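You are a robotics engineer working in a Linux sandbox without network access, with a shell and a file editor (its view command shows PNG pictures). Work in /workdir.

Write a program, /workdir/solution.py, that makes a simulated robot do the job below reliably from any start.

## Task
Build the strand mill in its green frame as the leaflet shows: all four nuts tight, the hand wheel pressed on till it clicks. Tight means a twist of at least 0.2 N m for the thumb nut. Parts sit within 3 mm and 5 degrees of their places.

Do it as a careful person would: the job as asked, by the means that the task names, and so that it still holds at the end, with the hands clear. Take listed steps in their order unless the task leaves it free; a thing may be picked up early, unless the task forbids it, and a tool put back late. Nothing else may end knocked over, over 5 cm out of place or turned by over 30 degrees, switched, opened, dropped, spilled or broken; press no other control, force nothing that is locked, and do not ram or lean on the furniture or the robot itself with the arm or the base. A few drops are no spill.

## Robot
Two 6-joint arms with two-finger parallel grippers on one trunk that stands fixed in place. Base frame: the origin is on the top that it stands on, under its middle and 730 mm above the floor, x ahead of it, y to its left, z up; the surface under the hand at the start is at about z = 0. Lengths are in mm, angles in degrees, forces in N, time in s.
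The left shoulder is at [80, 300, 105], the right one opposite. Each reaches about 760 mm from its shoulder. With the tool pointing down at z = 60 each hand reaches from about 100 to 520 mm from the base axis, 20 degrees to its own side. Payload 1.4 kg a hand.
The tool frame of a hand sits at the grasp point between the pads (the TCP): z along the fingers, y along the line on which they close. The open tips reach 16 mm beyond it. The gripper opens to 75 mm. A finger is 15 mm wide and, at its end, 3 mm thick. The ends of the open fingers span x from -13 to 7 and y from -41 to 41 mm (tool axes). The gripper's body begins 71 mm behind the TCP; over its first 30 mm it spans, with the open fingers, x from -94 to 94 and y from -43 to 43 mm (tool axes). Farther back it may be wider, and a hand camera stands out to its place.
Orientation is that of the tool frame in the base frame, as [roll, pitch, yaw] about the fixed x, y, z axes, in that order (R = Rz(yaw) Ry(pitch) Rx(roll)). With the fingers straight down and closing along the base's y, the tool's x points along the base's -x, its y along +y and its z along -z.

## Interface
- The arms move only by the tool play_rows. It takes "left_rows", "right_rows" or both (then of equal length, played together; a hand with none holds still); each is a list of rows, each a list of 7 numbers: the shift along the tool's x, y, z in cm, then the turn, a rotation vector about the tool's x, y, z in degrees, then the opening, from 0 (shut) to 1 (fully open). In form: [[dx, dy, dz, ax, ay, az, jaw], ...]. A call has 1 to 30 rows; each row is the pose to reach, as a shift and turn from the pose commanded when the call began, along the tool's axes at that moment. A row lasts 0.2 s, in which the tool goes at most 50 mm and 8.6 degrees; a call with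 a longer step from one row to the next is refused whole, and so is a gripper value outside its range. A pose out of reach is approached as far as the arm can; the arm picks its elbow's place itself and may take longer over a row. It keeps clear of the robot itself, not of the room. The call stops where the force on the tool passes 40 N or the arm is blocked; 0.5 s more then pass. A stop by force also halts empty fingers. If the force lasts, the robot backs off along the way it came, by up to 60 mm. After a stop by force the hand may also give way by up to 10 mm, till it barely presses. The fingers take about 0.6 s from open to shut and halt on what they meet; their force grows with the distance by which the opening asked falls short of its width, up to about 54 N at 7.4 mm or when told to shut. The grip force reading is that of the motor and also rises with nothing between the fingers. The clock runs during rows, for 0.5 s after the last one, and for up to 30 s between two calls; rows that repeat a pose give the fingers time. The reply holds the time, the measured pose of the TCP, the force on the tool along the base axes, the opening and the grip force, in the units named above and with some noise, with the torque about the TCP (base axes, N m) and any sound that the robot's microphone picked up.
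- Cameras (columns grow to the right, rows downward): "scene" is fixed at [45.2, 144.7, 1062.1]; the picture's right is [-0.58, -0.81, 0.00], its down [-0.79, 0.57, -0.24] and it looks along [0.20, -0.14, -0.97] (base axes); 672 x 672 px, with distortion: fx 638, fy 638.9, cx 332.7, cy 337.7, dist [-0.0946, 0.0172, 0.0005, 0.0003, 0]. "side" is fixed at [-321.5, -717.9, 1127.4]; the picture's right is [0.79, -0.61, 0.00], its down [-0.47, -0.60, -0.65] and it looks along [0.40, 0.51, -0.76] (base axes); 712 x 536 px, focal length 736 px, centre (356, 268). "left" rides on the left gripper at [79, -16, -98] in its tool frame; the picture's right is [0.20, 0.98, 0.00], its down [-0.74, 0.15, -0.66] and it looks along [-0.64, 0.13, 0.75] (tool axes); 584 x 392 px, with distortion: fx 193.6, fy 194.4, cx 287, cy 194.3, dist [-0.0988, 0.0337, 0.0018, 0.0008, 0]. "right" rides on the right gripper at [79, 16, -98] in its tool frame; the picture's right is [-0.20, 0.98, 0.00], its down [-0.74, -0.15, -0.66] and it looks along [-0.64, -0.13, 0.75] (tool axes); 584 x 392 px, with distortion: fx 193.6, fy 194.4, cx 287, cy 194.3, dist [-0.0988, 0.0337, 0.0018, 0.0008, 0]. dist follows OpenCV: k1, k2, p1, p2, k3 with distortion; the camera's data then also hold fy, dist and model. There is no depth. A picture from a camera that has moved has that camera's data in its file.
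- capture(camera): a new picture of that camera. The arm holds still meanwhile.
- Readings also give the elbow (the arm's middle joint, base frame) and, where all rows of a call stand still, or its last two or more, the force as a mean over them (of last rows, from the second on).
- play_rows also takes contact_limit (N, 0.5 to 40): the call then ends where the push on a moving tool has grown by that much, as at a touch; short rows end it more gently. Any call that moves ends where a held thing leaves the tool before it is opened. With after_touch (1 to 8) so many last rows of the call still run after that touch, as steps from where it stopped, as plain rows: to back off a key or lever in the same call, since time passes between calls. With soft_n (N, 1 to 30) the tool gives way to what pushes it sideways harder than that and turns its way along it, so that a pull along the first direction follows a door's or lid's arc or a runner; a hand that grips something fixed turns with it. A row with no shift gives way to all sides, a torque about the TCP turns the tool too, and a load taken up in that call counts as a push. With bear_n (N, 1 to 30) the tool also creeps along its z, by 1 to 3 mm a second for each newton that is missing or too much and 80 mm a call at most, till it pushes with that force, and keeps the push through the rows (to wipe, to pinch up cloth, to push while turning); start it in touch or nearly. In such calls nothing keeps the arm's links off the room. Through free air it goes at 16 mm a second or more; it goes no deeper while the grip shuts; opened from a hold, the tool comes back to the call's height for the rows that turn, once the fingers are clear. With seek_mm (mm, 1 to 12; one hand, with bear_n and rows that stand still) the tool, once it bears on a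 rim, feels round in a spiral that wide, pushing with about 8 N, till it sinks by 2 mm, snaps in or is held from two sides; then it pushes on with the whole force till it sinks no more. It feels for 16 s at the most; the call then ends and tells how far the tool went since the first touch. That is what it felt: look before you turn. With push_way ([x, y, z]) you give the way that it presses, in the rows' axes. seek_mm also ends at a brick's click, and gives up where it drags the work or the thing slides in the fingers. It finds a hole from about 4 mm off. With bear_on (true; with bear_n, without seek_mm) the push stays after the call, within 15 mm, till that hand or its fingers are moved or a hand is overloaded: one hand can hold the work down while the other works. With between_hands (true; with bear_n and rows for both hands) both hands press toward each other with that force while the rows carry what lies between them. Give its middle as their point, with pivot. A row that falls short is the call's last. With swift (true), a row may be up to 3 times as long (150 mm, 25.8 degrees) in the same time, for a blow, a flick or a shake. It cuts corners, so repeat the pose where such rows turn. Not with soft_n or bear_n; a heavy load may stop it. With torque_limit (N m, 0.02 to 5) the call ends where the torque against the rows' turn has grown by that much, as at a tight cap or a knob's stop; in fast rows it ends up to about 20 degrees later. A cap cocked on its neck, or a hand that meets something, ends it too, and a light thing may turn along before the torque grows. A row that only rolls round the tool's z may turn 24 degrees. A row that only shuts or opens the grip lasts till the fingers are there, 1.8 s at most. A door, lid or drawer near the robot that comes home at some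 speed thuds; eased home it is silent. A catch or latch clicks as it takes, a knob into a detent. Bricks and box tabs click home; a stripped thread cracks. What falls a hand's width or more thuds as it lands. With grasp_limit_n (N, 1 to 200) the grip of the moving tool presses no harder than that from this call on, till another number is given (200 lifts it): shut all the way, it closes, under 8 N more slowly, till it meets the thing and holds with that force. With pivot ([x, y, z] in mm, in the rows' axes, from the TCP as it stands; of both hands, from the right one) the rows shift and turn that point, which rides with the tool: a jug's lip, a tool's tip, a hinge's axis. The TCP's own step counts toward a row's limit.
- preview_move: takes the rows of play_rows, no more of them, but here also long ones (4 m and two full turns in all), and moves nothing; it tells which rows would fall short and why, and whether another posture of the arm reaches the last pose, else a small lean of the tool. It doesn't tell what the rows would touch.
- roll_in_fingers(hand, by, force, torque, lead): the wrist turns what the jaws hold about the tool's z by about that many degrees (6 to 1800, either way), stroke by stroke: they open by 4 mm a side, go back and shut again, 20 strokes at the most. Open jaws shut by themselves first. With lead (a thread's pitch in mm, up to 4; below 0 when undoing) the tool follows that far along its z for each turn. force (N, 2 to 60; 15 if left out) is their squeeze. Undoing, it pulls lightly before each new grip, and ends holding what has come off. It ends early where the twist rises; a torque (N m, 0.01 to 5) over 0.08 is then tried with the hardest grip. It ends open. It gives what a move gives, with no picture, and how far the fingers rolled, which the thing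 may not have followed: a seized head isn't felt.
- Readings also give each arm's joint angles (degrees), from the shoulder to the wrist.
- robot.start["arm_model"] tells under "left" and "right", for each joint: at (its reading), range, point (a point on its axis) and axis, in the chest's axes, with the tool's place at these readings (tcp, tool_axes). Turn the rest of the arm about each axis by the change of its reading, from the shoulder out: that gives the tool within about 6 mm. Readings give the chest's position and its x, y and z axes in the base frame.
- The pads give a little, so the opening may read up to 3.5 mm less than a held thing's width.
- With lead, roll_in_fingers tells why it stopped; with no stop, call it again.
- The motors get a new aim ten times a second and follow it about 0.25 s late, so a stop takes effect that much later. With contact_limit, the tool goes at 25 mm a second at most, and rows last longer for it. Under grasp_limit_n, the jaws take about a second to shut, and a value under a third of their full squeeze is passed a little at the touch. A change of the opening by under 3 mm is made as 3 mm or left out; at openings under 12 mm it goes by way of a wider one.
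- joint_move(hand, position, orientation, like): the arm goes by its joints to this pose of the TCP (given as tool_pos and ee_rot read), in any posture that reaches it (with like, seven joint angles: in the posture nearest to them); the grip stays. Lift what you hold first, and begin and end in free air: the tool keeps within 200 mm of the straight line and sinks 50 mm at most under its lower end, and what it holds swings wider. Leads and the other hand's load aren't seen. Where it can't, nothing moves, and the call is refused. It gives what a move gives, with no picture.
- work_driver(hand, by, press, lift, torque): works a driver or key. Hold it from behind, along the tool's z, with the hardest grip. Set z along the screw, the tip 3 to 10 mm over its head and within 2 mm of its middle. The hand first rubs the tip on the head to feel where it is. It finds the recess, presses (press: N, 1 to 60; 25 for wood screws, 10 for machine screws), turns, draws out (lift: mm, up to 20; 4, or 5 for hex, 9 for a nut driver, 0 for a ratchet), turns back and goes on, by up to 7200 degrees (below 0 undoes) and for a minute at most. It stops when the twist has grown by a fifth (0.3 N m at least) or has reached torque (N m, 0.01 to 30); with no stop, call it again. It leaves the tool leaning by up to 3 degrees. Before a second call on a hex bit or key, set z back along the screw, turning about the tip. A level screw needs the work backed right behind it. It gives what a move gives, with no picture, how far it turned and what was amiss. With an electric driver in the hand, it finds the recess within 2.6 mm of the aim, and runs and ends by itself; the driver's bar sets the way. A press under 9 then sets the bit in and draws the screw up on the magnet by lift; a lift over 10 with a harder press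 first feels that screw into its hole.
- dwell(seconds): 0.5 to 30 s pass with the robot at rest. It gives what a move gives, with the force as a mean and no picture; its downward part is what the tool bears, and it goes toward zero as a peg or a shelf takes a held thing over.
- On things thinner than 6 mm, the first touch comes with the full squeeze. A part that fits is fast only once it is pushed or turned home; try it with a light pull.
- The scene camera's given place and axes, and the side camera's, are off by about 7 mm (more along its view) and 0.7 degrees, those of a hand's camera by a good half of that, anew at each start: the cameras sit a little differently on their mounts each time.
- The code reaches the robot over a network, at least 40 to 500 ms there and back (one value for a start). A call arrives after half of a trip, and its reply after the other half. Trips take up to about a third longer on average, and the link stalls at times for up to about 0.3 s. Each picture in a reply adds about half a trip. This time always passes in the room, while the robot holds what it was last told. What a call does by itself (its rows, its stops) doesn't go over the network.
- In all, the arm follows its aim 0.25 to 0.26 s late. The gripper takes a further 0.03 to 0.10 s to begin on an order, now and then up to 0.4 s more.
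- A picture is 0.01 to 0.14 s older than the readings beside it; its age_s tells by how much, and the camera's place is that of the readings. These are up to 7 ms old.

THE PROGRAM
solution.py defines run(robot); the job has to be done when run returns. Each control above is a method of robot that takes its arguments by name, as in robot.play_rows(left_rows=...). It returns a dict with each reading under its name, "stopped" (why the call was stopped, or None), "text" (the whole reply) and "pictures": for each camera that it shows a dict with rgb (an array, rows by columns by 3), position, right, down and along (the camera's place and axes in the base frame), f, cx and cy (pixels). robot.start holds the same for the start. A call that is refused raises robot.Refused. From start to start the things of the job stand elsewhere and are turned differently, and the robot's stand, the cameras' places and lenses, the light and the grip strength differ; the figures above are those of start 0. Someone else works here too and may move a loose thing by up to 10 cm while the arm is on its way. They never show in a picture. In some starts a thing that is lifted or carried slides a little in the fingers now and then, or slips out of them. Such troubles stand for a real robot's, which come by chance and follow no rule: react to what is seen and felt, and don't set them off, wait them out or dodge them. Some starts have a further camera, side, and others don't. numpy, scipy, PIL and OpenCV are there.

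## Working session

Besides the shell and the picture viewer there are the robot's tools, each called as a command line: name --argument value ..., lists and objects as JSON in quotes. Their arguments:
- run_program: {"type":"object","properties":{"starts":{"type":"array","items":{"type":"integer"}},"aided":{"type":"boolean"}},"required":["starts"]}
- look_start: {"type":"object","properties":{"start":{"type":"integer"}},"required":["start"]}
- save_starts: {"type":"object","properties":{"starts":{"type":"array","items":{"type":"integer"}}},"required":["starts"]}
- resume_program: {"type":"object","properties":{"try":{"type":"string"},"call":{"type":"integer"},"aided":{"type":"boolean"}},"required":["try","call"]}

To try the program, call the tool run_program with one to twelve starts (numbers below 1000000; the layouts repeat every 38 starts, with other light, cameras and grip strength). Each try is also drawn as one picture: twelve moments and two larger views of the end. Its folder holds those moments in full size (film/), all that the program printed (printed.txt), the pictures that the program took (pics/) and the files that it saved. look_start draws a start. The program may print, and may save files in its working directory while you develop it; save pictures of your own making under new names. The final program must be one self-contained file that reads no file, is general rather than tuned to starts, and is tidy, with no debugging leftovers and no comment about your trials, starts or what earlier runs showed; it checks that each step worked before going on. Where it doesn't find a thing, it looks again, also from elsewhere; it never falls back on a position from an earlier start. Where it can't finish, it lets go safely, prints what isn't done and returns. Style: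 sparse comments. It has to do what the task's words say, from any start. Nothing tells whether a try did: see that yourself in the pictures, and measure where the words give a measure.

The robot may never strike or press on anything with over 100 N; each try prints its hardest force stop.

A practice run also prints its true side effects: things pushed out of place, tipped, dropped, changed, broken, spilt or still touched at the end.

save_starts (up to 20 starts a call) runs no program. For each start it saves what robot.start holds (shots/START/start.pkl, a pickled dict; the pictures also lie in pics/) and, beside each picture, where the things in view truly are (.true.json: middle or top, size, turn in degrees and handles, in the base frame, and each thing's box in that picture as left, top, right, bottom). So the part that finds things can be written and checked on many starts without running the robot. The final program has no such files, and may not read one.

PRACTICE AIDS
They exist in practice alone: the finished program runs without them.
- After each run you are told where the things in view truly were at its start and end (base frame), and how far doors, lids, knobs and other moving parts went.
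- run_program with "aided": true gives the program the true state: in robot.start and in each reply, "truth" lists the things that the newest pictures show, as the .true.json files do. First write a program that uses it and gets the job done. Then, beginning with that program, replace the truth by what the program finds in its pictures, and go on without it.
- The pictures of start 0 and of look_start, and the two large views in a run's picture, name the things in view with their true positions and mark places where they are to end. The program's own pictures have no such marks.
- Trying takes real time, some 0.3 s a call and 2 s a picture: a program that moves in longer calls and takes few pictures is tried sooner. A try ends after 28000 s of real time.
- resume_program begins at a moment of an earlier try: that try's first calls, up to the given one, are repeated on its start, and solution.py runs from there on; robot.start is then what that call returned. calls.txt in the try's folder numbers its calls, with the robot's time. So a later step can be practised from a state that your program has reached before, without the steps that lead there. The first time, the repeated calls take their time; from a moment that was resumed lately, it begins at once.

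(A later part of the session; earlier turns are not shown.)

run_program --starts '[4,33,15,17,18,19,22,23]' --aided true

```text
start 4: the program ran to its end; ended at 8724 s after 14693 calls; force stops 0; side effects: none; picture: runs/030_start4/film.png
truly, at the start (base frame, mm): brass bearing block middle [283.0, -14.0, 13.0], turned 134.0 degrees; black spacer block middle [443.0, 13.0, 16.0], turned -7.0 degrees; brass bearing block middle [341.0, 252.0, 13.0], turned -84.0 degrees; brass bearing block middle [433.0, 88.0, 13.0], turned -9.0 degrees; black spacer block middle [502.0, 403.0, 16.0], turned -126.0 degrees; brass bearing block middle [432.0, 296.0, 13.0], turned -72.0 degrees; steel roller middle [253.0, 434.0, 25.0], turned 0.0 degrees; red rubber roller middle [317.0, 445.0, 25.0], turned 0.0 degrees; clamp bar middle [365.0, -46.0, 18.0], turned -90.0 degrees; clamp bar middle [365.0, -104.0, 18.0], turned -90.0 degrees; blue strand guide middle [335.0, -210.0, 46.0], turned -90.0 degrees; thumb nut middle [224.0, 245.0, 8.0], turned -168.0 degrees; thumb nut middle [207.0, -237.0, 8.0], turned 31.0 degrees; thumb nut middle [47.0, -150.0, 8.0], turned 86.0 degrees; thumb nut middle [462.0, -172.0, 8.0], turned -126.0 degrees; wooden hand wheel middle [477.0, -243.0, 16.0], turned 168.0 degrees
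truly, at the end (base frame, mm): brass bearing block middle [335.0, 65.0, 58.0], turned 90.0 degrees; black spacer block middle [335.0, 65.0, 87.0], turned 90.0 degrees; brass bearing block middle [335.0, 155.0, 115.0], turned -90.0 degrees; brass bearing block middle [335.0, 155.0, 58.0], turned 90.0 degrees; black spacer block middle [335.0, 155.0, 87.0], turned -90.0 degrees; brass bearing block middle [335.0, 65.0, 115.0], turned -90.0 degrees; steel roller middle [335.0, 99.0, 71.0], turned 0.0 degrees; red rubber roller middle [335.0, 111.0, 102.0], turned -180.0 degrees; clamp bar middle [335.0, 154.0, 132.0], turned -90.0 degrees; clamp bar middle [335.0, 65.0, 132.0], turned 90.0 degrees; blue strand guide middle [335.0, -210.0, 46.0], turned -90.0 degrees; thumb nut middle [309.0, 155.0, 144.0], turned 120.0 degrees; thumb nut middle [361.0, 155.0, 144.0], turned 63.0 degrees; thumb nut middle [47.0, -150.0, 8.0], turned 86.0 degrees; thumb nut middle [361.0, 65.0, 144.0], turned 151.0 degrees; wooden hand wheel middle [477.0, -243.0, 16.0], turned 168.0 degrees
set down steel roller [-130.32 -189.01] 1 426
!stopped 584 stopped in row 4 (left hand): the held thing left the tool; the commanded pose is now the measured o
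TROUBLE 584 the left arm stopped in row 4 (left hand): the held thing left the tool; the commanded pos
forget brass block [  7.27 141.81  42.81] 584
part brass block [  5.29 144.27  13.  ] -169 -1.0 0.49 0.22 587
!stopped 693 stopped in row 5 (left hand): the held thing left the tool; the commanded pose is now the measured o
TROUBLE 693 the left arm stopped in row 5 (left hand): the held thing left the tool; the commanded pos
forget clamp bar [  31.68 -215.39   52.15] 693
part clamp bar [  32.44 -216.41   18.41] -7 1.0 0.62 0.50 697
slid clamp bar 725 [ 1.44  0.1   2.34 -0.08 -4.45  0.15]
peck right clamp bar [0. 0.] [-0.94  0.85] -0.8 733
TROUBLE 1968 no free way for the right arm
TROUBLE 3405 no free way for the right arm
TROUBLE 4322 no free way for the right arm
TROUBLE 5345 no free way for the right arm
TROUBLE 6271 no free way for the right arm
TROUBLE 7702 no free way for the right arm
TROUBLE 8321 no free way for the right arm
TROUBLE 9614 no free way for the right arm
TROUBLE 10432 no free way for the right arm
TROUBLE 12545 no free way for the right arm
TROUBLE 14691 the right arm fell short
GAVE UP the right arm fell short
done 13 of 16
calls 14693 cpu 656

start 33: the program ran to its end; ended at 2541 s after 1638 calls; force stops 0; side effects: none; picture: runs/030_start33/film.png
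truly, at the start (base frame, mm): brass bearing block middle [223.0, 64.0, 13.0], turned 45.0 degrees; black spacer block middle [158.0, 307.0, 16.0], turned -121.0 degrees; brass bearing block middle [425.0, 257.0, 13.0], turned -103.0 degrees; brass bearing block middle [225.0, 180.0, 13.0], turned -89.0 degrees; black spacer block middle [213.0, 316.0, 16.0], turned -53.0 degrees; brass bearing block middle [309.0, 282.0, 13.0], turned -113.0 degrees; steel roller middle [253.0, 434.0, 25.0], turned 0.0 degrees; red rubber roller middle [317.0, 445.0, 25.0], turned 0.0 degrees; clamp bar middle [365.0, -46.0, 18.0], turned -90.0 degrees; clamp bar middle [365.0, -104.0, 18.0], turned -90.0 degrees; blue strand guide middle [335.0, -210.0, 46.0], turned -90.0 degrees; thumb nut middle [158.0, 148.0, 8.0], turned 121.0 degrees; thumb nut middle [201.0, 223.0, 8.0], turned 83.0 degrees; thumb nut middle [236.0, -148.0, 8.0], turned -47.0 degrees; thumb nut middle [448.0, 39.0, 8.0], turned 105.0 degrees; wooden hand wheel middle [59.0, -101.0, 16.0], turned -29.0 degrees
truly, at the end (base frame, mm): brass bearing block middle [335.0, 65.0, 58.0], turned 90.0 degrees; black spacer block middle [335.0, 65.0, 87.0], turned -90.0 degrees; brass bearing block middle [335.0, 155.0, 115.0], turned -90.0 degrees; brass bearing block middle [335.0, 155.0, 58.0], turned -90.0 degrees; black spacer block middle [335.0, 155.0, 87.0], turned -90.0 degrees; brass bearing block middle [335.0, 65.0, 115.0], turned -90.0 degrees; steel roller middle [335.0, 101.0, 71.0], turned 0.0 degrees; red rubber roller middle [335.0, 111.0, 102.0], turned 180.0 degrees; clamp bar middle [336.0, 154.0, 132.0], turned -90.0 degrees; clamp bar middle [334.0, 66.0, 132.0], turned -90.0 degrees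; blue strand guide middle [277.0, 110.0, 57.0], turned -90.0 degrees; thumb nut middle [309.0, 155.0, 144.0], turned 171.0 degrees; thumb nut middle [361.0, 65.0, 144.0], turned -25.0 degrees; thumb nut middle [361.0, 155.0, 144.0], turned 16.0 degrees; thumb nut middle [309.0, 65.0, 144.0], turned 22.0 degrees; wooden hand wheel middle [335.0, 31.0, 71.0], turned 180.0 degrees
doubt lower left brass block 0.22 n13 [-0.07  0.31 -1.05] 61
TROUBLE 76 the brass block is not where it was
TROUBLE 122 the lower right brass block jams on its way in
set down brass block [-181.32 -104.58] -3 146
set down steel roller [ 93.74 295.38] -3 533
!stopped 552 stopped in row 5 (left hand): the held thing left the tool; the commanded pose is now the measured o
TROUBLE 552 the left arm stopped in row 5 (left hand): the held thing left the tool; the commanded pos
forget steel roller [ 97.28 274.57 115.87] 552
part steel roller [138.26 287.35  15.  ] 180 1.0 0.41 0.45 554
TROUBLE 699 the left arm fell short
set down spacer block [-181.32  -79.58] -3 741
!stopped 806 stopped in row 12 (left hand): the held thing left the tool; the commanded pose is now the measured 
TROUBLE 806 the left arm stopped in row 12 (left hand): the held thing left the tool; the commanded po
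forget red roller [ 10.84 198.41 130.18] 806
part red roller [-10.6  214.94  15.  ] 117 1.0 0.76 0.63 808
peck right clamp bar [0. 0.] [-0.96  0.03] -0.7 961
slid hand wheel 1554 [-0.11 -0.14  0.15 -0.21 -0.75  0.23]
!sound 1589 snap
done 16 of 16
calls 1638 cpu 491

start 15: the program ran to its end; ended at 4306 s after 8245 calls; force stops 0; side effects: none; picture: runs/030_start15/film.png
truly, at the start (base frame, mm): brass bearing block middle [213.0, 319.0, 13.0], turned -75.0 degrees; black spacer block middle [165.0, 196.0, 16.0], turned -173.0 degrees; brass bearing block middle [304.0, 315.0, 13.0], turned -91.0 degrees; brass bearing block middle [106.0, 563.0, 13.0], turned 44.0 degrees; black spacer block middle [372.0, 114.0, 16.0], turned -91.0 degrees; brass bearing block middle [227.0, 372.0, 13.0], turned -68.0 degrees; steel roller middle [203.0, 484.0, 25.0], turned 0.0 degrees; red rubber roller middle [267.0, 495.0, 25.0], turned 0.0 degrees; clamp bar middle [315.0, 4.0, 18.0], turned -90.0 degrees; clamp bar middle [315.0, -54.0, 18.0], turned -90.0 degrees; blue strand guide middle [285.0, -160.0, 46.0], turned -90.0 degrees; thumb nut middle [339.0, -110.0, 8.0], turned -60.0 degrees; thumb nut middle [18.0, -170.0, 8.0], turned -52.0 degrees; thumb nut middle [390.0, -41.0, 8.0], turned -113.0 degrees; thumb nut middle [380.0, 209.0, 8.0], turned -92.0 degrees; wooden hand wheel middle [187.0, -6.0, 16.0], turned -169.0 degrees
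truly, at the end (base frame, mm): brass bearing block middle [285.0, 115.0, 58.0], turned -90.0 degrees; black spacer block middle [285.0, 205.0, 87.0], turned -90.0 degrees; brass bearing block middle [285.0, 205.0, 115.0], turned -90.0 degrees; brass bearing block middle [285.0, 205.0, 58.0], turned -90.0 degrees; black spacer block middle [285.0, 115.0, 87.0], turned 90.0 degrees; brass bearing block middle [285.0, 115.0, 115.0], turned -90.0 degrees; steel roller middle [285.0, 151.0, 71.0], turned 0.0 degrees; red rubber roller middle [285.0, 159.0, 102.0], turned 180.0 degrees; clamp bar middle [284.0, 115.0, 132.0], turned -91.0 degrees; clamp bar middle [285.0, 205.0, 132.0], turned -89.0 degrees; blue strand guide middle [227.0, 160.0, 57.0], turned -90.0 degrees; thumb nut middle [311.0, 205.0, 144.0], turned 3.0 degrees; thumb nut middle [259.0, 115.0, 144.0], turned -67.0 degrees; thumb nut middle [259.0, 205.0, 144.0], turned -150.0 degrees; thumb nut middle [311.0, 115.0, 144.0], turned -128.0 degrees; wooden hand wheel middle [284.0, 81.0, 71.0], turned 179.0 degrees
set down brass block [ 67.15 223.81] -5 169
set down steel roller [ 67.15 223.81] -5 550
set down spacer block [ 67.15 223.81] -3 823
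TROUBLE 1201 the thumb nut is not where it was
forget thumb nut [94.52 47.72  8.  ] 1314
part thumb nut [114.84  93.62   8.  ] 12 1.0 0.94 0.87 1314
TROUBLE 2599 no free way for the right arm
TROUBLE 3987 no free way for the right arm
TROUBLE 5251 no free way for the right arm
TROUBLE 6715 there is no way to take a thumb nut
TROUBLE 6946 no free way for the right arm
set down thumb nut [-159.05 -225.59] -5 8013
!sound 8207 snap
done 16 of 16
calls 8245 cpu 566

start 17: the program ran to its end; ended at 2188 s after 1678 calls; force stops 0; side effects: none; picture: runs/030_start17/film.png
truly, at the start (base frame, mm): brass bearing block middle [458.0, 30.0, 13.0], turned 165.0 degrees; black spacer block middle [269.0, 127.0, 16.0], turned -66.0 degrees; brass bearing block middle [350.0, 119.0, 13.0], turned -94.0 degrees; brass bearing block middle [292.0, 177.0, 13.0], turned -142.0 degrees; black spacer block middle [192.0, -103.0, 16.0], turned -64.0 degrees; brass bearing block middle [423.0, 172.0, 13.0], turned -87.0 degrees; steel roller middle [253.0, 334.0, 25.0], turned 0.0 degrees; red rubber roller middle [317.0, 345.0, 25.0], turned 0.0 degrees; clamp bar middle [365.0, -146.0, 18.0], turned -90.0 degrees; clamp bar middle [365.0, -204.0, 18.0], turned -90.0 degrees; blue strand guide middle [335.0, -310.0, 46.0], turned -90.0 degrees; thumb nut middle [76.0, -163.0, 8.0], turned 110.0 degrees; thumb nut middle [181.0, -18.0, 8.0], turned -10.0 degrees; thumb nut middle [483.0, -296.0, 8.0], turned 11.0 degrees; thumb nut middle [384.0, -354.0, 8.0], turned 10.0 degrees; wooden hand wheel middle [418.0, -79.0, 16.0], turned 32.0 degrees
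truly, at the end (base frame, mm): brass bearing block middle [335.0, -35.0, 58.0], turned 90.0 degrees; black spacer block middle [335.0, 55.0, 87.0], turned -90.0 degrees; brass bearing block middle [335.0, -35.0, 115.0], turned -89.0 degrees; brass bearing block middle [335.0, 55.0, 58.0], turned -90.0 degrees; black spacer block middle [335.0, -35.0, 87.0], turned -90.0 degrees; brass bearing block middle [335.0, 55.0, 115.0], turned -90.0 degrees; steel roller middle [335.0, 1.0, 71.0], turned -180.0 degrees; red rubber roller middle [335.0, 11.0, 102.0], turned 180.0 degrees; clamp bar middle [335.0, 56.0, 132.0], turned -90.0 degrees; clamp bar middle [336.0, -35.0, 132.0], turned -90.0 degrees; blue strand guide middle [276.0, 10.0, 57.0], turned 90.0 degrees; thumb nut middle [361.0, 55.0, 144.0], turned 147.0 degrees; thumb nut middle [361.0, -35.0, 144.0], turned -101.0 degrees; thumb nut middle [309.0, -35.0, 144.0], turned -87.0 degrees; thumb nut middle [309.0, 55.0, 144.0], turned -82.0 degrees; wooden hand wheel middle [335.0, -69.0, 71.0], turned 180.0 degrees
peck front right thumb nut [0. 0.] [0.2  0.96] 1.3 633
set down thumb nut [-177.37  -27.46] -3 1419
!sound 1642 snap
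done 16 of 16
calls 1678 cpu 413

start 18: the program ran to its end; ended at 3457 s after 1936 calls; force stops 0; side effects: none; picture: runs/030_start18/film.png
truly, at the start (base frame, mm): brass bearing block middle [302.0, 180.0, 13.0], turned -5.0 degrees; black spacer block middle [144.0, -33.0, 16.0], turned -70.0 degrees; brass bearing block middle [392.0, 155.0, 13.0], turned -76.0 degrees; brass bearing block middle [397.0, 272.0, 13.0], turned 38.0 degrees; black spacer block middle [423.0, -78.0, 16.0], turned -107.0 degrees; brass bearing block middle [355.0, 206.0, 13.0], turned -84.0 degrees; steel roller middle [253.0, 334.0, 25.0], turned 0.0 degrees; red rubber roller middle [317.0, 345.0, 25.0], turned 0.0 degrees; clamp bar middle [365.0, -146.0, 18.0], turned -90.0 degrees; clamp bar middle [365.0, -204.0, 18.0], turned -90.0 degrees; blue strand guide middle [335.0, -310.0, 46.0], turned -90.0 degrees; thumb nut middle [406.0, -277.0, 8.0], turned 47.0 degrees; thumb nut middle [234.0, -203.0, 8.0], turned 161.0 degrees; thumb nut middle [284.0, -446.0, 8.0], turned 173.0 degrees; thumb nut middle [217.0, 132.0, 8.0], turned 113.0 degrees; wooden hand wheel middle [265.0, -131.0, 16.0], turned 145.0 degrees
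truly, at the end (base frame, mm): brass bearing block middle [335.0, 55.0, 58.0], turned 90.0 degrees; black spacer block middle [335.0, 55.0, 87.0], turned 90.0 degrees; brass bearing block middle [335.0, 55.0, 115.0], turned -90.0 degrees; brass bearing block middle [335.0, -35.0, 58.0], turned 90.0 degrees; black spacer block middle [335.0, -35.0, 87.0], turned 90.0 degrees; brass bearing block middle [335.0, -35.0, 115.0], turned -90.0 degrees; steel roller middle [335.0, 1.0, 71.0], turned -180.0 degrees; red rubber roller middle [335.0, 10.0, 102.0], turned 180.0 degrees; clamp bar middle [336.0, 55.0, 132.0], turned -89.0 degrees; clamp bar middle [334.0, -34.0, 132.0], turned -90.0 degrees; blue strand guide middle [296.0, -308.0, 16.0], turned -90.0 degrees; thumb nut middle [361.0, -35.0, 144.0], turned -24.0 degrees; thumb nut middle [361.0, 55.0, 144.0], turned -166.0 degrees; thumb nut middle [309.0, -35.0, 144.0], turned 121.0 degrees; thumb nut middle [309.0, 55.0, 144.0], turned 121.0 degrees; wooden hand wheel middle [336.0, -69.0, 71.0], turned -180.0 degrees
set down spacer block [ -21.41 -344.67] 3 404
forget spacer block [ -21.41 -344.67   15.5 ] 413
part spacer block [  35.52 -351.03   15.5 ] 1 1.0 0.59 0.20 413
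peck right spacer block [0. 0.] [-0.17 -0.02] -3.2 439
peck red roller [0. 0.] [ 1.06 -0.5 ] 1.7 481
slid thumb nut 877 [-0.98  0.12  0.08  0.04 -0.1  -0.03]
!sound 1137 snap
TROUBLE 1201 no strand guide is to be seen
part strand guide [ -32.02 -321.86    3.  ] -6 0.0 0.52 0.89 1203
TROUBLE 1275 no strand guide is to be seen
part strand guide [ -31.93 -321.86    3.  ] 173 0.0 0.55 0.89 1277
TROUBLE 1349 no strand guide is to be seen
part strand guide [ -31.77 -321.9     3.  ] 173 0.0 0.55 0.89 1351
TROUBLE 1423 no strand guide is to be seen
part strand guide [ -31.2  -321.96    3.  ] -7 0.0 0.54 0.88 1425
TROUBLE 1495 no strand guide is to be seen
part strand guide [ -31.54 -321.94    3.  ] -7 0.0 0.55 0.88 1497
TROUBLE 1569 no strand guide is to be seen
part strand guide [ -31.5  -321.94    3.  ] -7 0.0 0.54 0.88 1571
TROUBLE 1641 no strand guide is to be seen
part strand guide [ -31.09 -321.9     3.  ] 173 0.0 0.55 0.88 1643
TROUBLE 1715 no strand guide is to be seen
part strand guide [ -31.31 -321.9     3.  ] 174 0.0 0.55 0.88 1717
TROUBLE 1787 no strand guide is to be seen
part strand guide [ -32.43 -321.77    3.  ] -6 0.0 0.50 0.90 1789
TROUBLE 1861 no strand guide is to be seen
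part strand guide [ -32.08 -321.83    3.  ] 174 0.0 0.54 0.89 1863
TROUBLE 1935 no strand guide is to be seen
GAVE UP no strand guide is to be seen
done 15 of 16
calls 1936 cpu 498

start 19: the simulator could not run this start; take another

start 22: the program ran to its end; ended at 3111 s after 1724 calls; force stops 0; side effects: none; picture: runs/030_start22/film.png
truly, at the start (base frame, mm): brass bearing block middle [275.0, 326.0, 13.0], turned -94.0 degrees; black spacer block middle [454.0, 386.0, 16.0], turned 20.0 degrees; brass bearing block middle [330.0, 241.0, 13.0], turned -104.0 degrees; brass bearing block middle [186.0, 238.0, 13.0], turned -20.0 degrees; black spacer block middle [480.0, 459.0, 16.0], turned -87.0 degrees; brass bearing block middle [360.0, 299.0, 13.0], turned -112.0 degrees; steel roller middle [253.0, 434.0, 25.0], turned 0.0 degrees; red rubber roller middle [317.0, 445.0, 25.0], turned 0.0 degrees; clamp bar middle [365.0, -46.0, 18.0], turned -90.0 degrees; clamp bar middle [365.0, -104.0, 18.0], turned -90.0 degrees; blue strand guide middle [335.0, -210.0, 46.0], turned -90.0 degrees; thumb nut middle [425.0, 16.0, 8.0], turned 72.0 degrees; thumb nut middle [23.0, -158.0, 8.0], turned 167.0 degrees; thumb nut middle [155.0, -21.0, 8.0], turned 38.0 degrees; thumb nut middle [205.0, 79.0, 8.0], turned 53.0 degrees; wooden hand wheel middle [492.0, -209.0, 16.0], turned -15.0 degrees
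truly, at the end (base frame, mm): brass bearing block middle [335.0, 155.0, 58.0], turned -90.0 degrees; black spacer block middle [335.0, 155.0, 87.0], turned 90.0 degrees; brass bearing block middle [335.0, 155.0, 115.0], turned -90.0 degrees; brass bearing block middle [335.0, 65.0, 58.0], turned -90.0 degrees; black spacer block middle [335.0, 65.0, 87.0], turned -90.0 degrees; brass bearing block middle [335.0, 65.0, 115.0], turned -90.0 degrees; steel roller middle [335.0, 101.0, 71.0], turned 0.0 degrees; red rubber roller middle [335.0, 110.0, 102.0], turned 180.0 degrees; clamp bar middle [335.0, 156.0, 132.0], turned -90.0 degrees; clamp bar middle [334.0, 65.0, 132.0], turned -90.0 degrees; blue strand guide middle [277.0, 110.0, 57.0], turned 90.0 degrees; thumb nut middle [309.0, 65.0, 144.0], turned 109.0 degrees; thumb nut middle [361.0, 65.0, 144.0], turned 109.0 degrees; thumb nut middle [309.0, 155.0, 144.0], turned 96.0 degrees; thumb nut middle [361.0, 155.0, 144.0], turned 102.0 degrees; wooden hand wheel middle [335.0, 31.0, 71.0], turned 180.0 degrees
nd): the held thing left the tool; the commanded pose is now the measured o
TROUBLE 38 the left arm stopped in row 5 (left hand): the held thing left the tool; the commanded pos
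forget brass block [-57.39 215.11  44.01] 38
part brass block [-53.82 220.05  13.  ] -10 1.0 0.80 0.39 40
!stopped 100 stopped in row 9 (left hand): the held thing left the tool; the commanded pose is now the measured o
!sound 100 thud
TROUBLE 100 the left arm stopped in row 9 (left hand): the held thing left the tool; the commanded pos
forget brass block [-86.84  95.01 152.31] 100
part brass block [-115.88  155.07   14.4 ] 113 0.0 0.60 0.42 102
set down brass block [ -95.52 -180.67] -5 172
peck lower right brass block [0. 0.] [ 0.66 -0.27] -3.6 201
peck lower right brass block [-0.5  1. ] [0.38 0.12] -3.5 206
TROUBLE 216 the lower right brass block jams on its way in
set down brass block [ -44.54 -505.52] 1 258
!stopped 480 stopped in row 5 (left hand): the held thing left the tool; the commanded pose is now the measured o
TROUBLE 480 the left arm stopped in row 5 (left hand): the held thing left the tool; the commanded pos
forget steel roller [-80.04 334.34  54.42] 480
part steel roller [-83.12 336.81  25.06] 0 1.0 0.56 0.56 483
set down steel roller [-96.59 169.32] -5 576
peck front left thumb nut [0. 0.] [-0.72  1.27] 1.1 969
peck back left thumb nut [0. 0.] [0.18 0.64] 0.2 1082
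peck back left thumb nut [ 1. -1.] [1.9  0.32] 0.2 1086
peck back left thumb nut [ 0.  -1.5] [ 1.19 -0.21] 0.3 1090
peck back left thumb nut [-1.5  1. ] [-1.01  2.31] 0.5 1094
peck back left thumb nut [-1.5 -1. ] [-1.14  0.09] -1.3 1098
peck back left thumb nut [-0.5 -2. ] [ 0.79 -0.76] 0.1 1102
peck back left thumb nut [1. 2.] [1.29 3.32] 0.6 1106
TROUBLE 1329 the thumb nut is not where it was
TROUBLE 1362 the right hand does not get to the thumb nut
peck back right thumb nut [0. 0.] [1.02 0.71] 1.3 1405
TROUBLE 1421 the fingers missed the back right thumb nut
doubt back right thumb nut 0.22 n19 [-0.02 -0.02 -0.81] 1424
peck hand wheel [0. 0.] [3.98 1.18] -5.3 1556
peck hand wheel [-0.5 -0.5] [ 3.73 -1.48] -5.5 1562
peck hand wheel [-1.  1.] [ 1.68 -1.8 ] -5.7 1568
peck hand wheel [-0.5  1.5] [1.86 0.99] -5.5 1574
peck hand wheel [-2.  1.] [ 1.15 -0.21] -5.8 1580
peck hand wheel [ 0.5 -2. ] [ 2.24 -3.72] -5.7 1586
peck hand wheel [-1.5 -2. ] [ 1.87 -1.72] -5.7 1592
TROUBLE 1614 the hand wheel does not click
set down hand wheel [ -95.52 -180.67] -5 1635
!sound 1685 snap
done 16 of 16
calls 1724 cpu 480

start 23: the program ran to its end; ended at 3221 s after 2659 calls; force stops 0; side effects: none; picture: runs/030_start23/film.png
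truly, at the start (base frame, mm): brass bearing block middle [429.0, 11.0, 13.0], turned -47.0 degrees; black spacer block middle [398.0, 372.0, 16.0], turned 68.0 degrees; brass bearing block middle [250.0, 209.0, 13.0], turned -59.0 degrees; brass bearing block middle [251.0, 275.0, 13.0], turned -115.0 degrees; black spacer block middle [425.0, 163.0, 16.0], turned 115.0 degrees; brass bearing block middle [361.0, 257.0, 13.0], turned -119.0 degrees; steel roller middle [253.0, 434.0, 25.0], turned 0.0 degrees; red rubber roller middle [317.0, 445.0, 25.0], turned 0.0 degrees; clamp bar middle [365.0, -46.0, 18.0], turned -90.0 degrees; clamp bar middle [365.0, -104.0, 18.0], turned -90.0 degrees; blue strand guide middle [335.0, -210.0, 46.0], turned -90.0 degrees; thumb nut middle [231.0, -62.0, 8.0], turned -44.0 degrees; thumb nut middle [450.0, 85.0, 8.0], turned 72.0 degrees; thumb nut middle [197.0, 96.0, 8.0], turned -120.0 degrees; thumb nut middle [87.0, -49.0, 8.0], turned -140.0 degrees; wooden hand wheel middle [142.0, -202.0, 16.0], turned -122.0 degrees
truly, at the end (base frame, mm): brass bearing block middle [335.0, 155.0, 58.0], turned -90.0 degrees; black spacer block middle [335.0, 155.0, 87.0], turned 90.0 degrees; brass bearing block middle [335.0, 65.0, 115.0], turned -89.0 degrees; brass bearing block middle [335.0, 65.0, 58.0], turned -90.0 degrees; black spacer block middle [335.0, 65.0, 87.0], turned -90.0 degrees; brass bearing block middle [335.0, 155.0, 115.0], turned -90.0 degrees; steel roller middle [335.0, 101.0, 71.0], turned 0.0 degrees; red rubber roller middle [335.0, 110.0, 102.0], turned 180.0 degrees; clamp bar middle [335.0, 155.0, 132.0], turned -92.0 degrees; clamp bar middle [335.0, 65.0, 132.0], turned -90.0 degrees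; blue strand guide middle [277.0, 110.0, 57.0], turned -89.0 degrees; thumb nut middle [309.0, 65.0, 144.0], turned 12.0 degrees; thumb nut middle [361.0, 155.0, 144.0], turned -27.0 degrees; thumb nut middle [309.0, 155.0, 144.0], turned -53.0 degrees; thumb nut middle [361.0, 65.0, 144.0], turned 27.0 degrees; wooden hand wheel middle [335.0, 31.0, 71.0], turned 0.0 degrees
set down steel roller [-43.94 203.46] -3 489
set down spacer block [ 80.98 228.84] -5 732
!stopped 1185 stopped in row 4 (left hand): the held thing left the tool; the commanded pose is now the measured o
TROUBLE 1185 the left arm stopped in row 4 (left hand): the held thing left the tool; the commanded pos
TROUBLE 1362 the thumb nut is not where it was
!stopped 1541 stopped in row 15 (right hand): the held thing left the tool; the commanded pose is now the measured
!sound 1541 thud
TROUBLE 1541 the right arm stopped in row 15 (right hand): the held thing left the tool; the commanded 
forget hand wheel [-120.8  -106.45  172.52] 1541
part hand wheel [-170.64 -380.87    7.5 ] -178 -1.0 0.91 0.74 1543
set down hand wheel [-142.82 -171.83] -5 2558
slid hand wheel 2590 [-1.82  0.09  1.79  0.02  7.09 -0.7 ]
!sound 2617 snap
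done 16 of 16
calls 2659 cpu 415
```

```bash
cd /workdir/dev && cat room.py chain.py | head -190; grep -n "plan thumb\|TROUBLE\|no view\|^# " ../runs/030_start4/out.txt | tail -50
```

```text
# ---------------------------------------------------------------- keeping clear

class Hull:
    """Convex solids as planes, corners and points along their edges."""

    def __init__(self, solids, spacing=8):
        self.planes = [np.c_[s.normals, -s.offsets].astype(np.float32) for s in solids]
        self.corners = np.vstack([s.points for s in solids])
        self.lo, self.hi = self.corners.min(0), self.corners.max(0)
        self.wires = {fine: wire(solids, spacing * (1 if fine else 2.5)) for fine in (False, True)}

    def distance(self, points, horizon):
        """For each set of points, how near it comes."""
        flatted = points.reshape(-1, 3)
        near = np.flatnonzero(((flatted > self.lo - horizon) & (flatted < self.hi + horizon)).all(1))
        out = np.full(len(flatted), horizon, np.float32)
        if len(near):
            lifted = np.vstack([flatted[near].T, np.ones(len(near))]).astype(np.float32)
            out[near] = np.minimum(np.min([(planes @ lifted).max(0) for planes in self.planes], 0), horizon)
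        return out.reshape(points.shape[:-1]).min(-1)


# The wall behind the table, what hangs on it, and the neighbouring tables' things.
BEYOND = [[box((385, 600), pm(900), (0, 700))], [box((60, 600), pm(900), (560, 700))]] + [
    [box(pm(600), (s * 740, s * 900), (0, 240))] for s in (-1, 1)]
HULLS = {}


def hull(solids):
    if id(solids) not in HULLS:
        HULLS[id(solids)] = solids, Hull(solids, 4 if solids in FINGERS.values() else 20 if solids in LIMBS else 8)
    return HULLS[id(solids)][1]


class Room:
    """The table and a list of (solids, pose, room to leave) as obstacles."""
    HORIZON = 24

    def __init__(self, items, floor=0.0):
        self.floor = floor
        self.items = [(hull(solids), inv(T), pad) for solids, T, pad in items]
        corners = [carry(T, hull(solids).corners) for solids, T, _ in items]
        self.corners = corners
        self.lo = np.array([c.min(0) - pad for c, (_, _, pad) in zip(corners, items)])
        self.hi = np.array([c.max(0) + pad for c, (_, _, pad) in zip(corners, items)])

    def distance(self, solids, poses, fine=True, want=0):
        """How much room, over what it wants, a body has in each pose."""
        body, horizon = hull(solids), self.HORIZON + want
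        cloud = carry(poses, body.wires[fine])
        out = np.minimum(cloud[..., 2].min(1) - self.floor, horizon)
        lo, hi = cloud.min(1)[:, None] - horizon, cloud.max(1)[:, None] + horizon
        near = ((self.lo < hi) & (self.hi > lo)).all(2)
        for k in np.flatnonzero(near.any(0)):
            (other, into, pad), rows = self.items[k], near[:, k]
            out[rows] = np.min([out[rows], other.distance(carry(into, cloud[rows]), horizon + pad) - pad,
                                body.distance(carry(inv(poses[rows]), self.corners[k]), horizon + pad) - pad], 0)
        return out - want

    def clearance(self, arm, tools, gap, held=None, fine=True, enough=-np.inf):
        """The room that the arm has at each tool pose; held is (solids, pose in the tool)."""
        tools = np.reshape(tools, (-1, 4, 4))
        links = arm.foot @ chain(joints(inv(arm.foot) @ tools))
        bodies = [(PALM, tools, 3), (WRIST, tools, 6)]
        bodies += [(FINGERS[side], tools @ pose(EY * side * gap / 2), 0) for side in (-1, 1)]
        bodies += [(LIMBS[k], links[:, k], 10) for k in (3, 2)] + ([(held[0], tools @ held[1], 0)] if held else [])
        room = np.full(len(tools), float(self.HORIZON))
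        for solids, poses, want in bodies:
            room = np.minimum(room, self.distance(solids, poses, fine, want))
            if np.any(room < enough):
                return room
        return np.minimum(room, own_room(inv(arm.foot) @ tools))


def own_room(tools):
    """How far the palm and the camera stay from the arm's own shoulder; the poses are given from its foot."""
    p = carry(tools, np.array([(-44, 0, -83), (85, 0, -105.0)]))
    p[..., 2] = np.maximum(p[..., 2] - 150, 0)
    return (norm(p, axis=-1) - (136, 52)).min(-1)

# ---------------------------------------------------------------- the arm's geometry, from the foot of its first axis

LINKS = ((0, 0, 0), (20, 0, 105), (0, 0, 264), (245.05, 0, 59.9), (0, 0, -74), (0, 0, 0))
AXES = (2, 1, 1, 1, 0, 2)
FLANGE = pose((-44, 0, -166.3), DOWN)
LOWEST = np.array([-140, -55, -62, -178, -88, -118])
HIGHEST = np.array([140, 118, 85, -2, 88, 118])
STIFFNESS = np.array([2.5, 3.5, 3.5, 0.22, 0.165, 0.165])  # N m a degree
MASSES = ((1, (0, 0, 132), 1.4), (2, (122, 0, 30), 1.0), (3, (0, 0, -37), 0.45), (4, (0, 0, -20), 0.4),
          (5, (0, 0, -66), 0.7))


def chain(q):
    """Poses of the six links and the tool, for any array of joint angles."""
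    q = np.radians(q)
    T, out = np.eye(4), []
    for j, (link, axis) in enumerate(zip(LINKS, AXES)):
        step = np.tile(pose(link), q.shape[:-1] + (1, 1))
        a, b = (axis + 1) % 3, (axis + 2) % 3
        step[..., a, a] = step[..., b, b] = np.cos(q[..., j])
        step[..., b, a] = np.sin(q[..., j])
        step[..., a, b] = -step[..., b, a]
        T = T @ step
        out.append(T)
    return np.stack(out + [T @ FLANGE], -3)


def joints(T):
    """Joint angles for any array of tool poses; beyond reach the elbow's angle is out of its range."""
    wrist = T @ inv(FLANGE)
    x, y, z = (wrist[..., k, 3] for k in range(3))
    swing = np.arctan2(y, x)
    c, s = np.cos(swing)[..., None], np.sin(swing)[..., None]
    ahead, side = c * wrist[..., 0, :3] + s * wrist[..., 1, :3], c * wrist[..., 1, :3] - s * wrist[..., 0, :3]
    pitch = np.arctan2(ahead[..., 2], wrist[..., 2, 2])
    pitch = np.where(pitch > 2, pitch - 2 * np.pi, pitch)
    r = np.hypot(x, y) - LINKS[4][2] * np.sin(pitch) - LINKS[1][0]
    h = z - LINKS[4][2] * np.cos(pitch) - LINKS[1][2]
    upper, fore = LINKS[2][2], norm(LINKS[3])
    bend = np.arccos(np.clip((r * r + h * h - upper ** 2 - fore ** 2) / (2 * upper * fore), -1, 1))
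    shoulder = np.arctan2(r, h) - np.arctan2(fore * np.sin(bend), upper + fore * np.cos(bend))
    elbow = bend - np.arctan2(LINKS[3][0], LINKS[3][2])
    return np.degrees(np.stack([swing, shoulder, elbow, pitch - shoulder - elbow, -np.arcsin(np.clip(side[..., 2], -1, 1)),
                                np.arctan2(side[..., 0], side[..., 1])], -1))


def leeway(q):
    return np.minimum(q - LOWEST, HIGHEST - q).min(-1)


def levers(q, way):
    """Torque on each joint, in N m, for each newton that the hand pushes along a way (in the foot's axes)."""
    links = chain(q)
    axes = np.stack([links[..., j, :3, axis] for j, axis in enumerate(AXES)], -2)
    return np.cross(axes, links[..., 6:, :3, 3] - links[..., :6, :3, 3]) @ way / 1000


def gravity(q, load):
    """Torque of the arm's weight and its load on each joint, in N m."""
    links = chain(q)
    torque = np.zeros(np.shape(q))
    for link, at, mass in MASSES + ((6, (0, 0, 0), load),):
        centre = links[..., link, :3, :] @ (*at, 1)
        for j in range(min(link + 1, 6)):
            moment = np.cross(centre - links[..., j, :3, 3], -0.00981 * mass * EZ)
            torque[..., j] += (moment * links[..., j, :3, AXES[j]]).sum(-1)
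    return torque


def finger_shape(side):
    levels = [[(6.3, 0, 16.6), (-6.4, 0, 16.6), (5.3, 3.4, 16.6), (-5.4, 3.4, 16.6)]]
    for z, front, back, ridge, thick in ((-3, 8.2, -27, 0.8, 9.5), (-25, 4.2, -46.5, 3.9, 15.7),
                                         (-52, 4.7, -75, 2.6, 28.4), (-66, 4.7, -90, 2.6, 32)):
        y = 0.063 * (15 - z)
        levels.append([(front, y, z), (back, y, z), (ridge, thick, z), (back + 3, y + 3, z)])
    return [Solid(np.array(a + b) * (1, side, 1), "finger") for a, b in zip(levels, levels[1:])]


FINGERS = {side: finger_shape(side) for side in (-1, 1)}
PALM = [box((-94, 5), pm(45), (-101, -65), "finger")]
WRIST = [prism(ring(-44, 0, 31, 8), -135, -101, "finger"), box((-15, 80), pm(14), (-134, -114), "finger"),
         box((70, 100), pm(30), (-124, -88), "finger")]
SIGHT_LINE = [Solid([(x, y, z) for x, w, z in ((75, 16, -92), (20, 3, -10), (19, 3, -12)) for y in pm(w)], "finger")]
LIMBS = ([prism(ring(5, 0, 50, 8), 0, 140, "finger")],
         [box(pm(34), pm(42), (-30, 298), "finger")],
         [box((-35, 90), pm(45), (-35, 95), "finger"), box((90, 280), pm(36), (25, 95), "finger")],
         [box((-35, 92), pm(36), (-108, 0), "finger")],
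         [box(pm(34), pm(34), (-40, 34), "finger")])
FOOT = [box(pm(38), pm(102), (0, 12), "finger"), box(pm(40), pm(42), (0, 70), "finger")]
MAST = [prism(ring(0, 0, 50, 12), 0, 65, "finger"), prism(ring(0, 0, 36, 8), 65, 120, "finger"),
        Solid([(x + dx, y, z) for x, y in ring(0, 0, 28, 8) for dx, z in ((5, 100), (-160, 560))], "finger")]


def hand_scene(T, gap):
    return [(FINGERS[side], T @ pose(EY * side * gap / 2)) for side in (-1, 1)] + [(PALM, T)]
576:# 997 done t=1614
577:plan thumb nut [ 127.05 -278.77    8.  ] right back right thumb nut 9 0.0
582:# 1000 done t=1626
583:plan thumb nut [ 127.51 -280.52    8.  ] right back right thumb nut 9 0.0
600:# 1028 done t=1670
634:# 1118 done t=1929
635:plan thumb nut [-287.62 -258.64    8.  ] right None 22 0.0
639:# 1257 done t=2003
640:plan thumb nut [-286.42 -260.06    8.  ] right None 33 0.0
641:>> TROUBLE 1968 no free way for the right arm
642:plan thumb nut [-286.42 -260.06    8.  ] right None 42 0.0
646:# 2436 done t=2607
647:plan thumb nut [-286.41 -259.73    8.  ] right None 42 0.0
648:>> TROUBLE 3405 no free way for the right arm
649:plan thumb nut [-286.41 -259.73    8.  ] right front right thumb nut 45 0.0
653:# 3777 done t=3275
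654:plan thumb nut [-285.84 -260.02    8.  ] right front right thumb nut 45 0.0
655:>> TROUBLE 4322 no free way for the right arm
656:plan thumb nut [-285.84 -260.02    8.  ] right None 46 0.0
660:# 4678 done t=3736
661:plan thumb nut [-285.79 -260.1     8.  ] right None 46 0.0
662:>> TROUBLE 5345 no free way for the right arm
663:plan thumb nut [-285.79 -260.1     8.  ] right None 56 0.0
667:# 5762 done t=4279
668:plan thumb nut [-285.79 -260.16    8.  ] right None 50 0.0
669:>> TROUBLE 6271 no free way for the right arm
670:plan thumb nut [-285.79 -260.16    8.  ] right None 53 0.0
674:# 6735 done t=4766
675:plan thumb nut [-285.78 -259.82    8.  ] right None 53 0.0
676:>> TROUBLE 7702 no free way for the right arm
677:plan thumb nut [-285.78 -259.82    8.  ] right front right thumb nut 57 0.0
681:# 7914 done t=5356
682:plan thumb nut [-285.78 -259.78    8.  ] right front right thumb nut 57 0.0
683:>> TROUBLE 8321 no free way for the right arm
684:plan thumb nut [-285.78 -259.78    8.  ] right None 67 0.0
688:# 8720 done t=5766
689:plan thumb nut [-285.8  -259.79    8.  ] right None 67 0.0
690:>> TROUBLE 9614 no free way for the right arm
691:plan thumb nut [-285.8  -259.79    8.  ] right front right thumb nut 69 0.0
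695:# 9912 done t=6354
696:plan thumb nut [-285.81 -259.77    8.  ] right front right thumb nut 69 0.0
697:>> TROUBLE 10432 no free way for the right arm
698:plan thumb nut [-285.81 -259.77    8.  ] right None 70 0.0
702:# 11318 done t=7056
703:plan thumb nut [-285.83 -259.78    8.  ] right None 70 0.0
704:>> TROUBLE 12545 no free way for the right arm
705:plan thumb nut [-285.83 -259.78    8.  ] right None 79 0.0
709:# 13659 done t=8209
710:plan thumb nut [-285.84 -259.79    8.  ] right None 79 0.0
711:>> TROUBLE 14691 the right arm fell short
```

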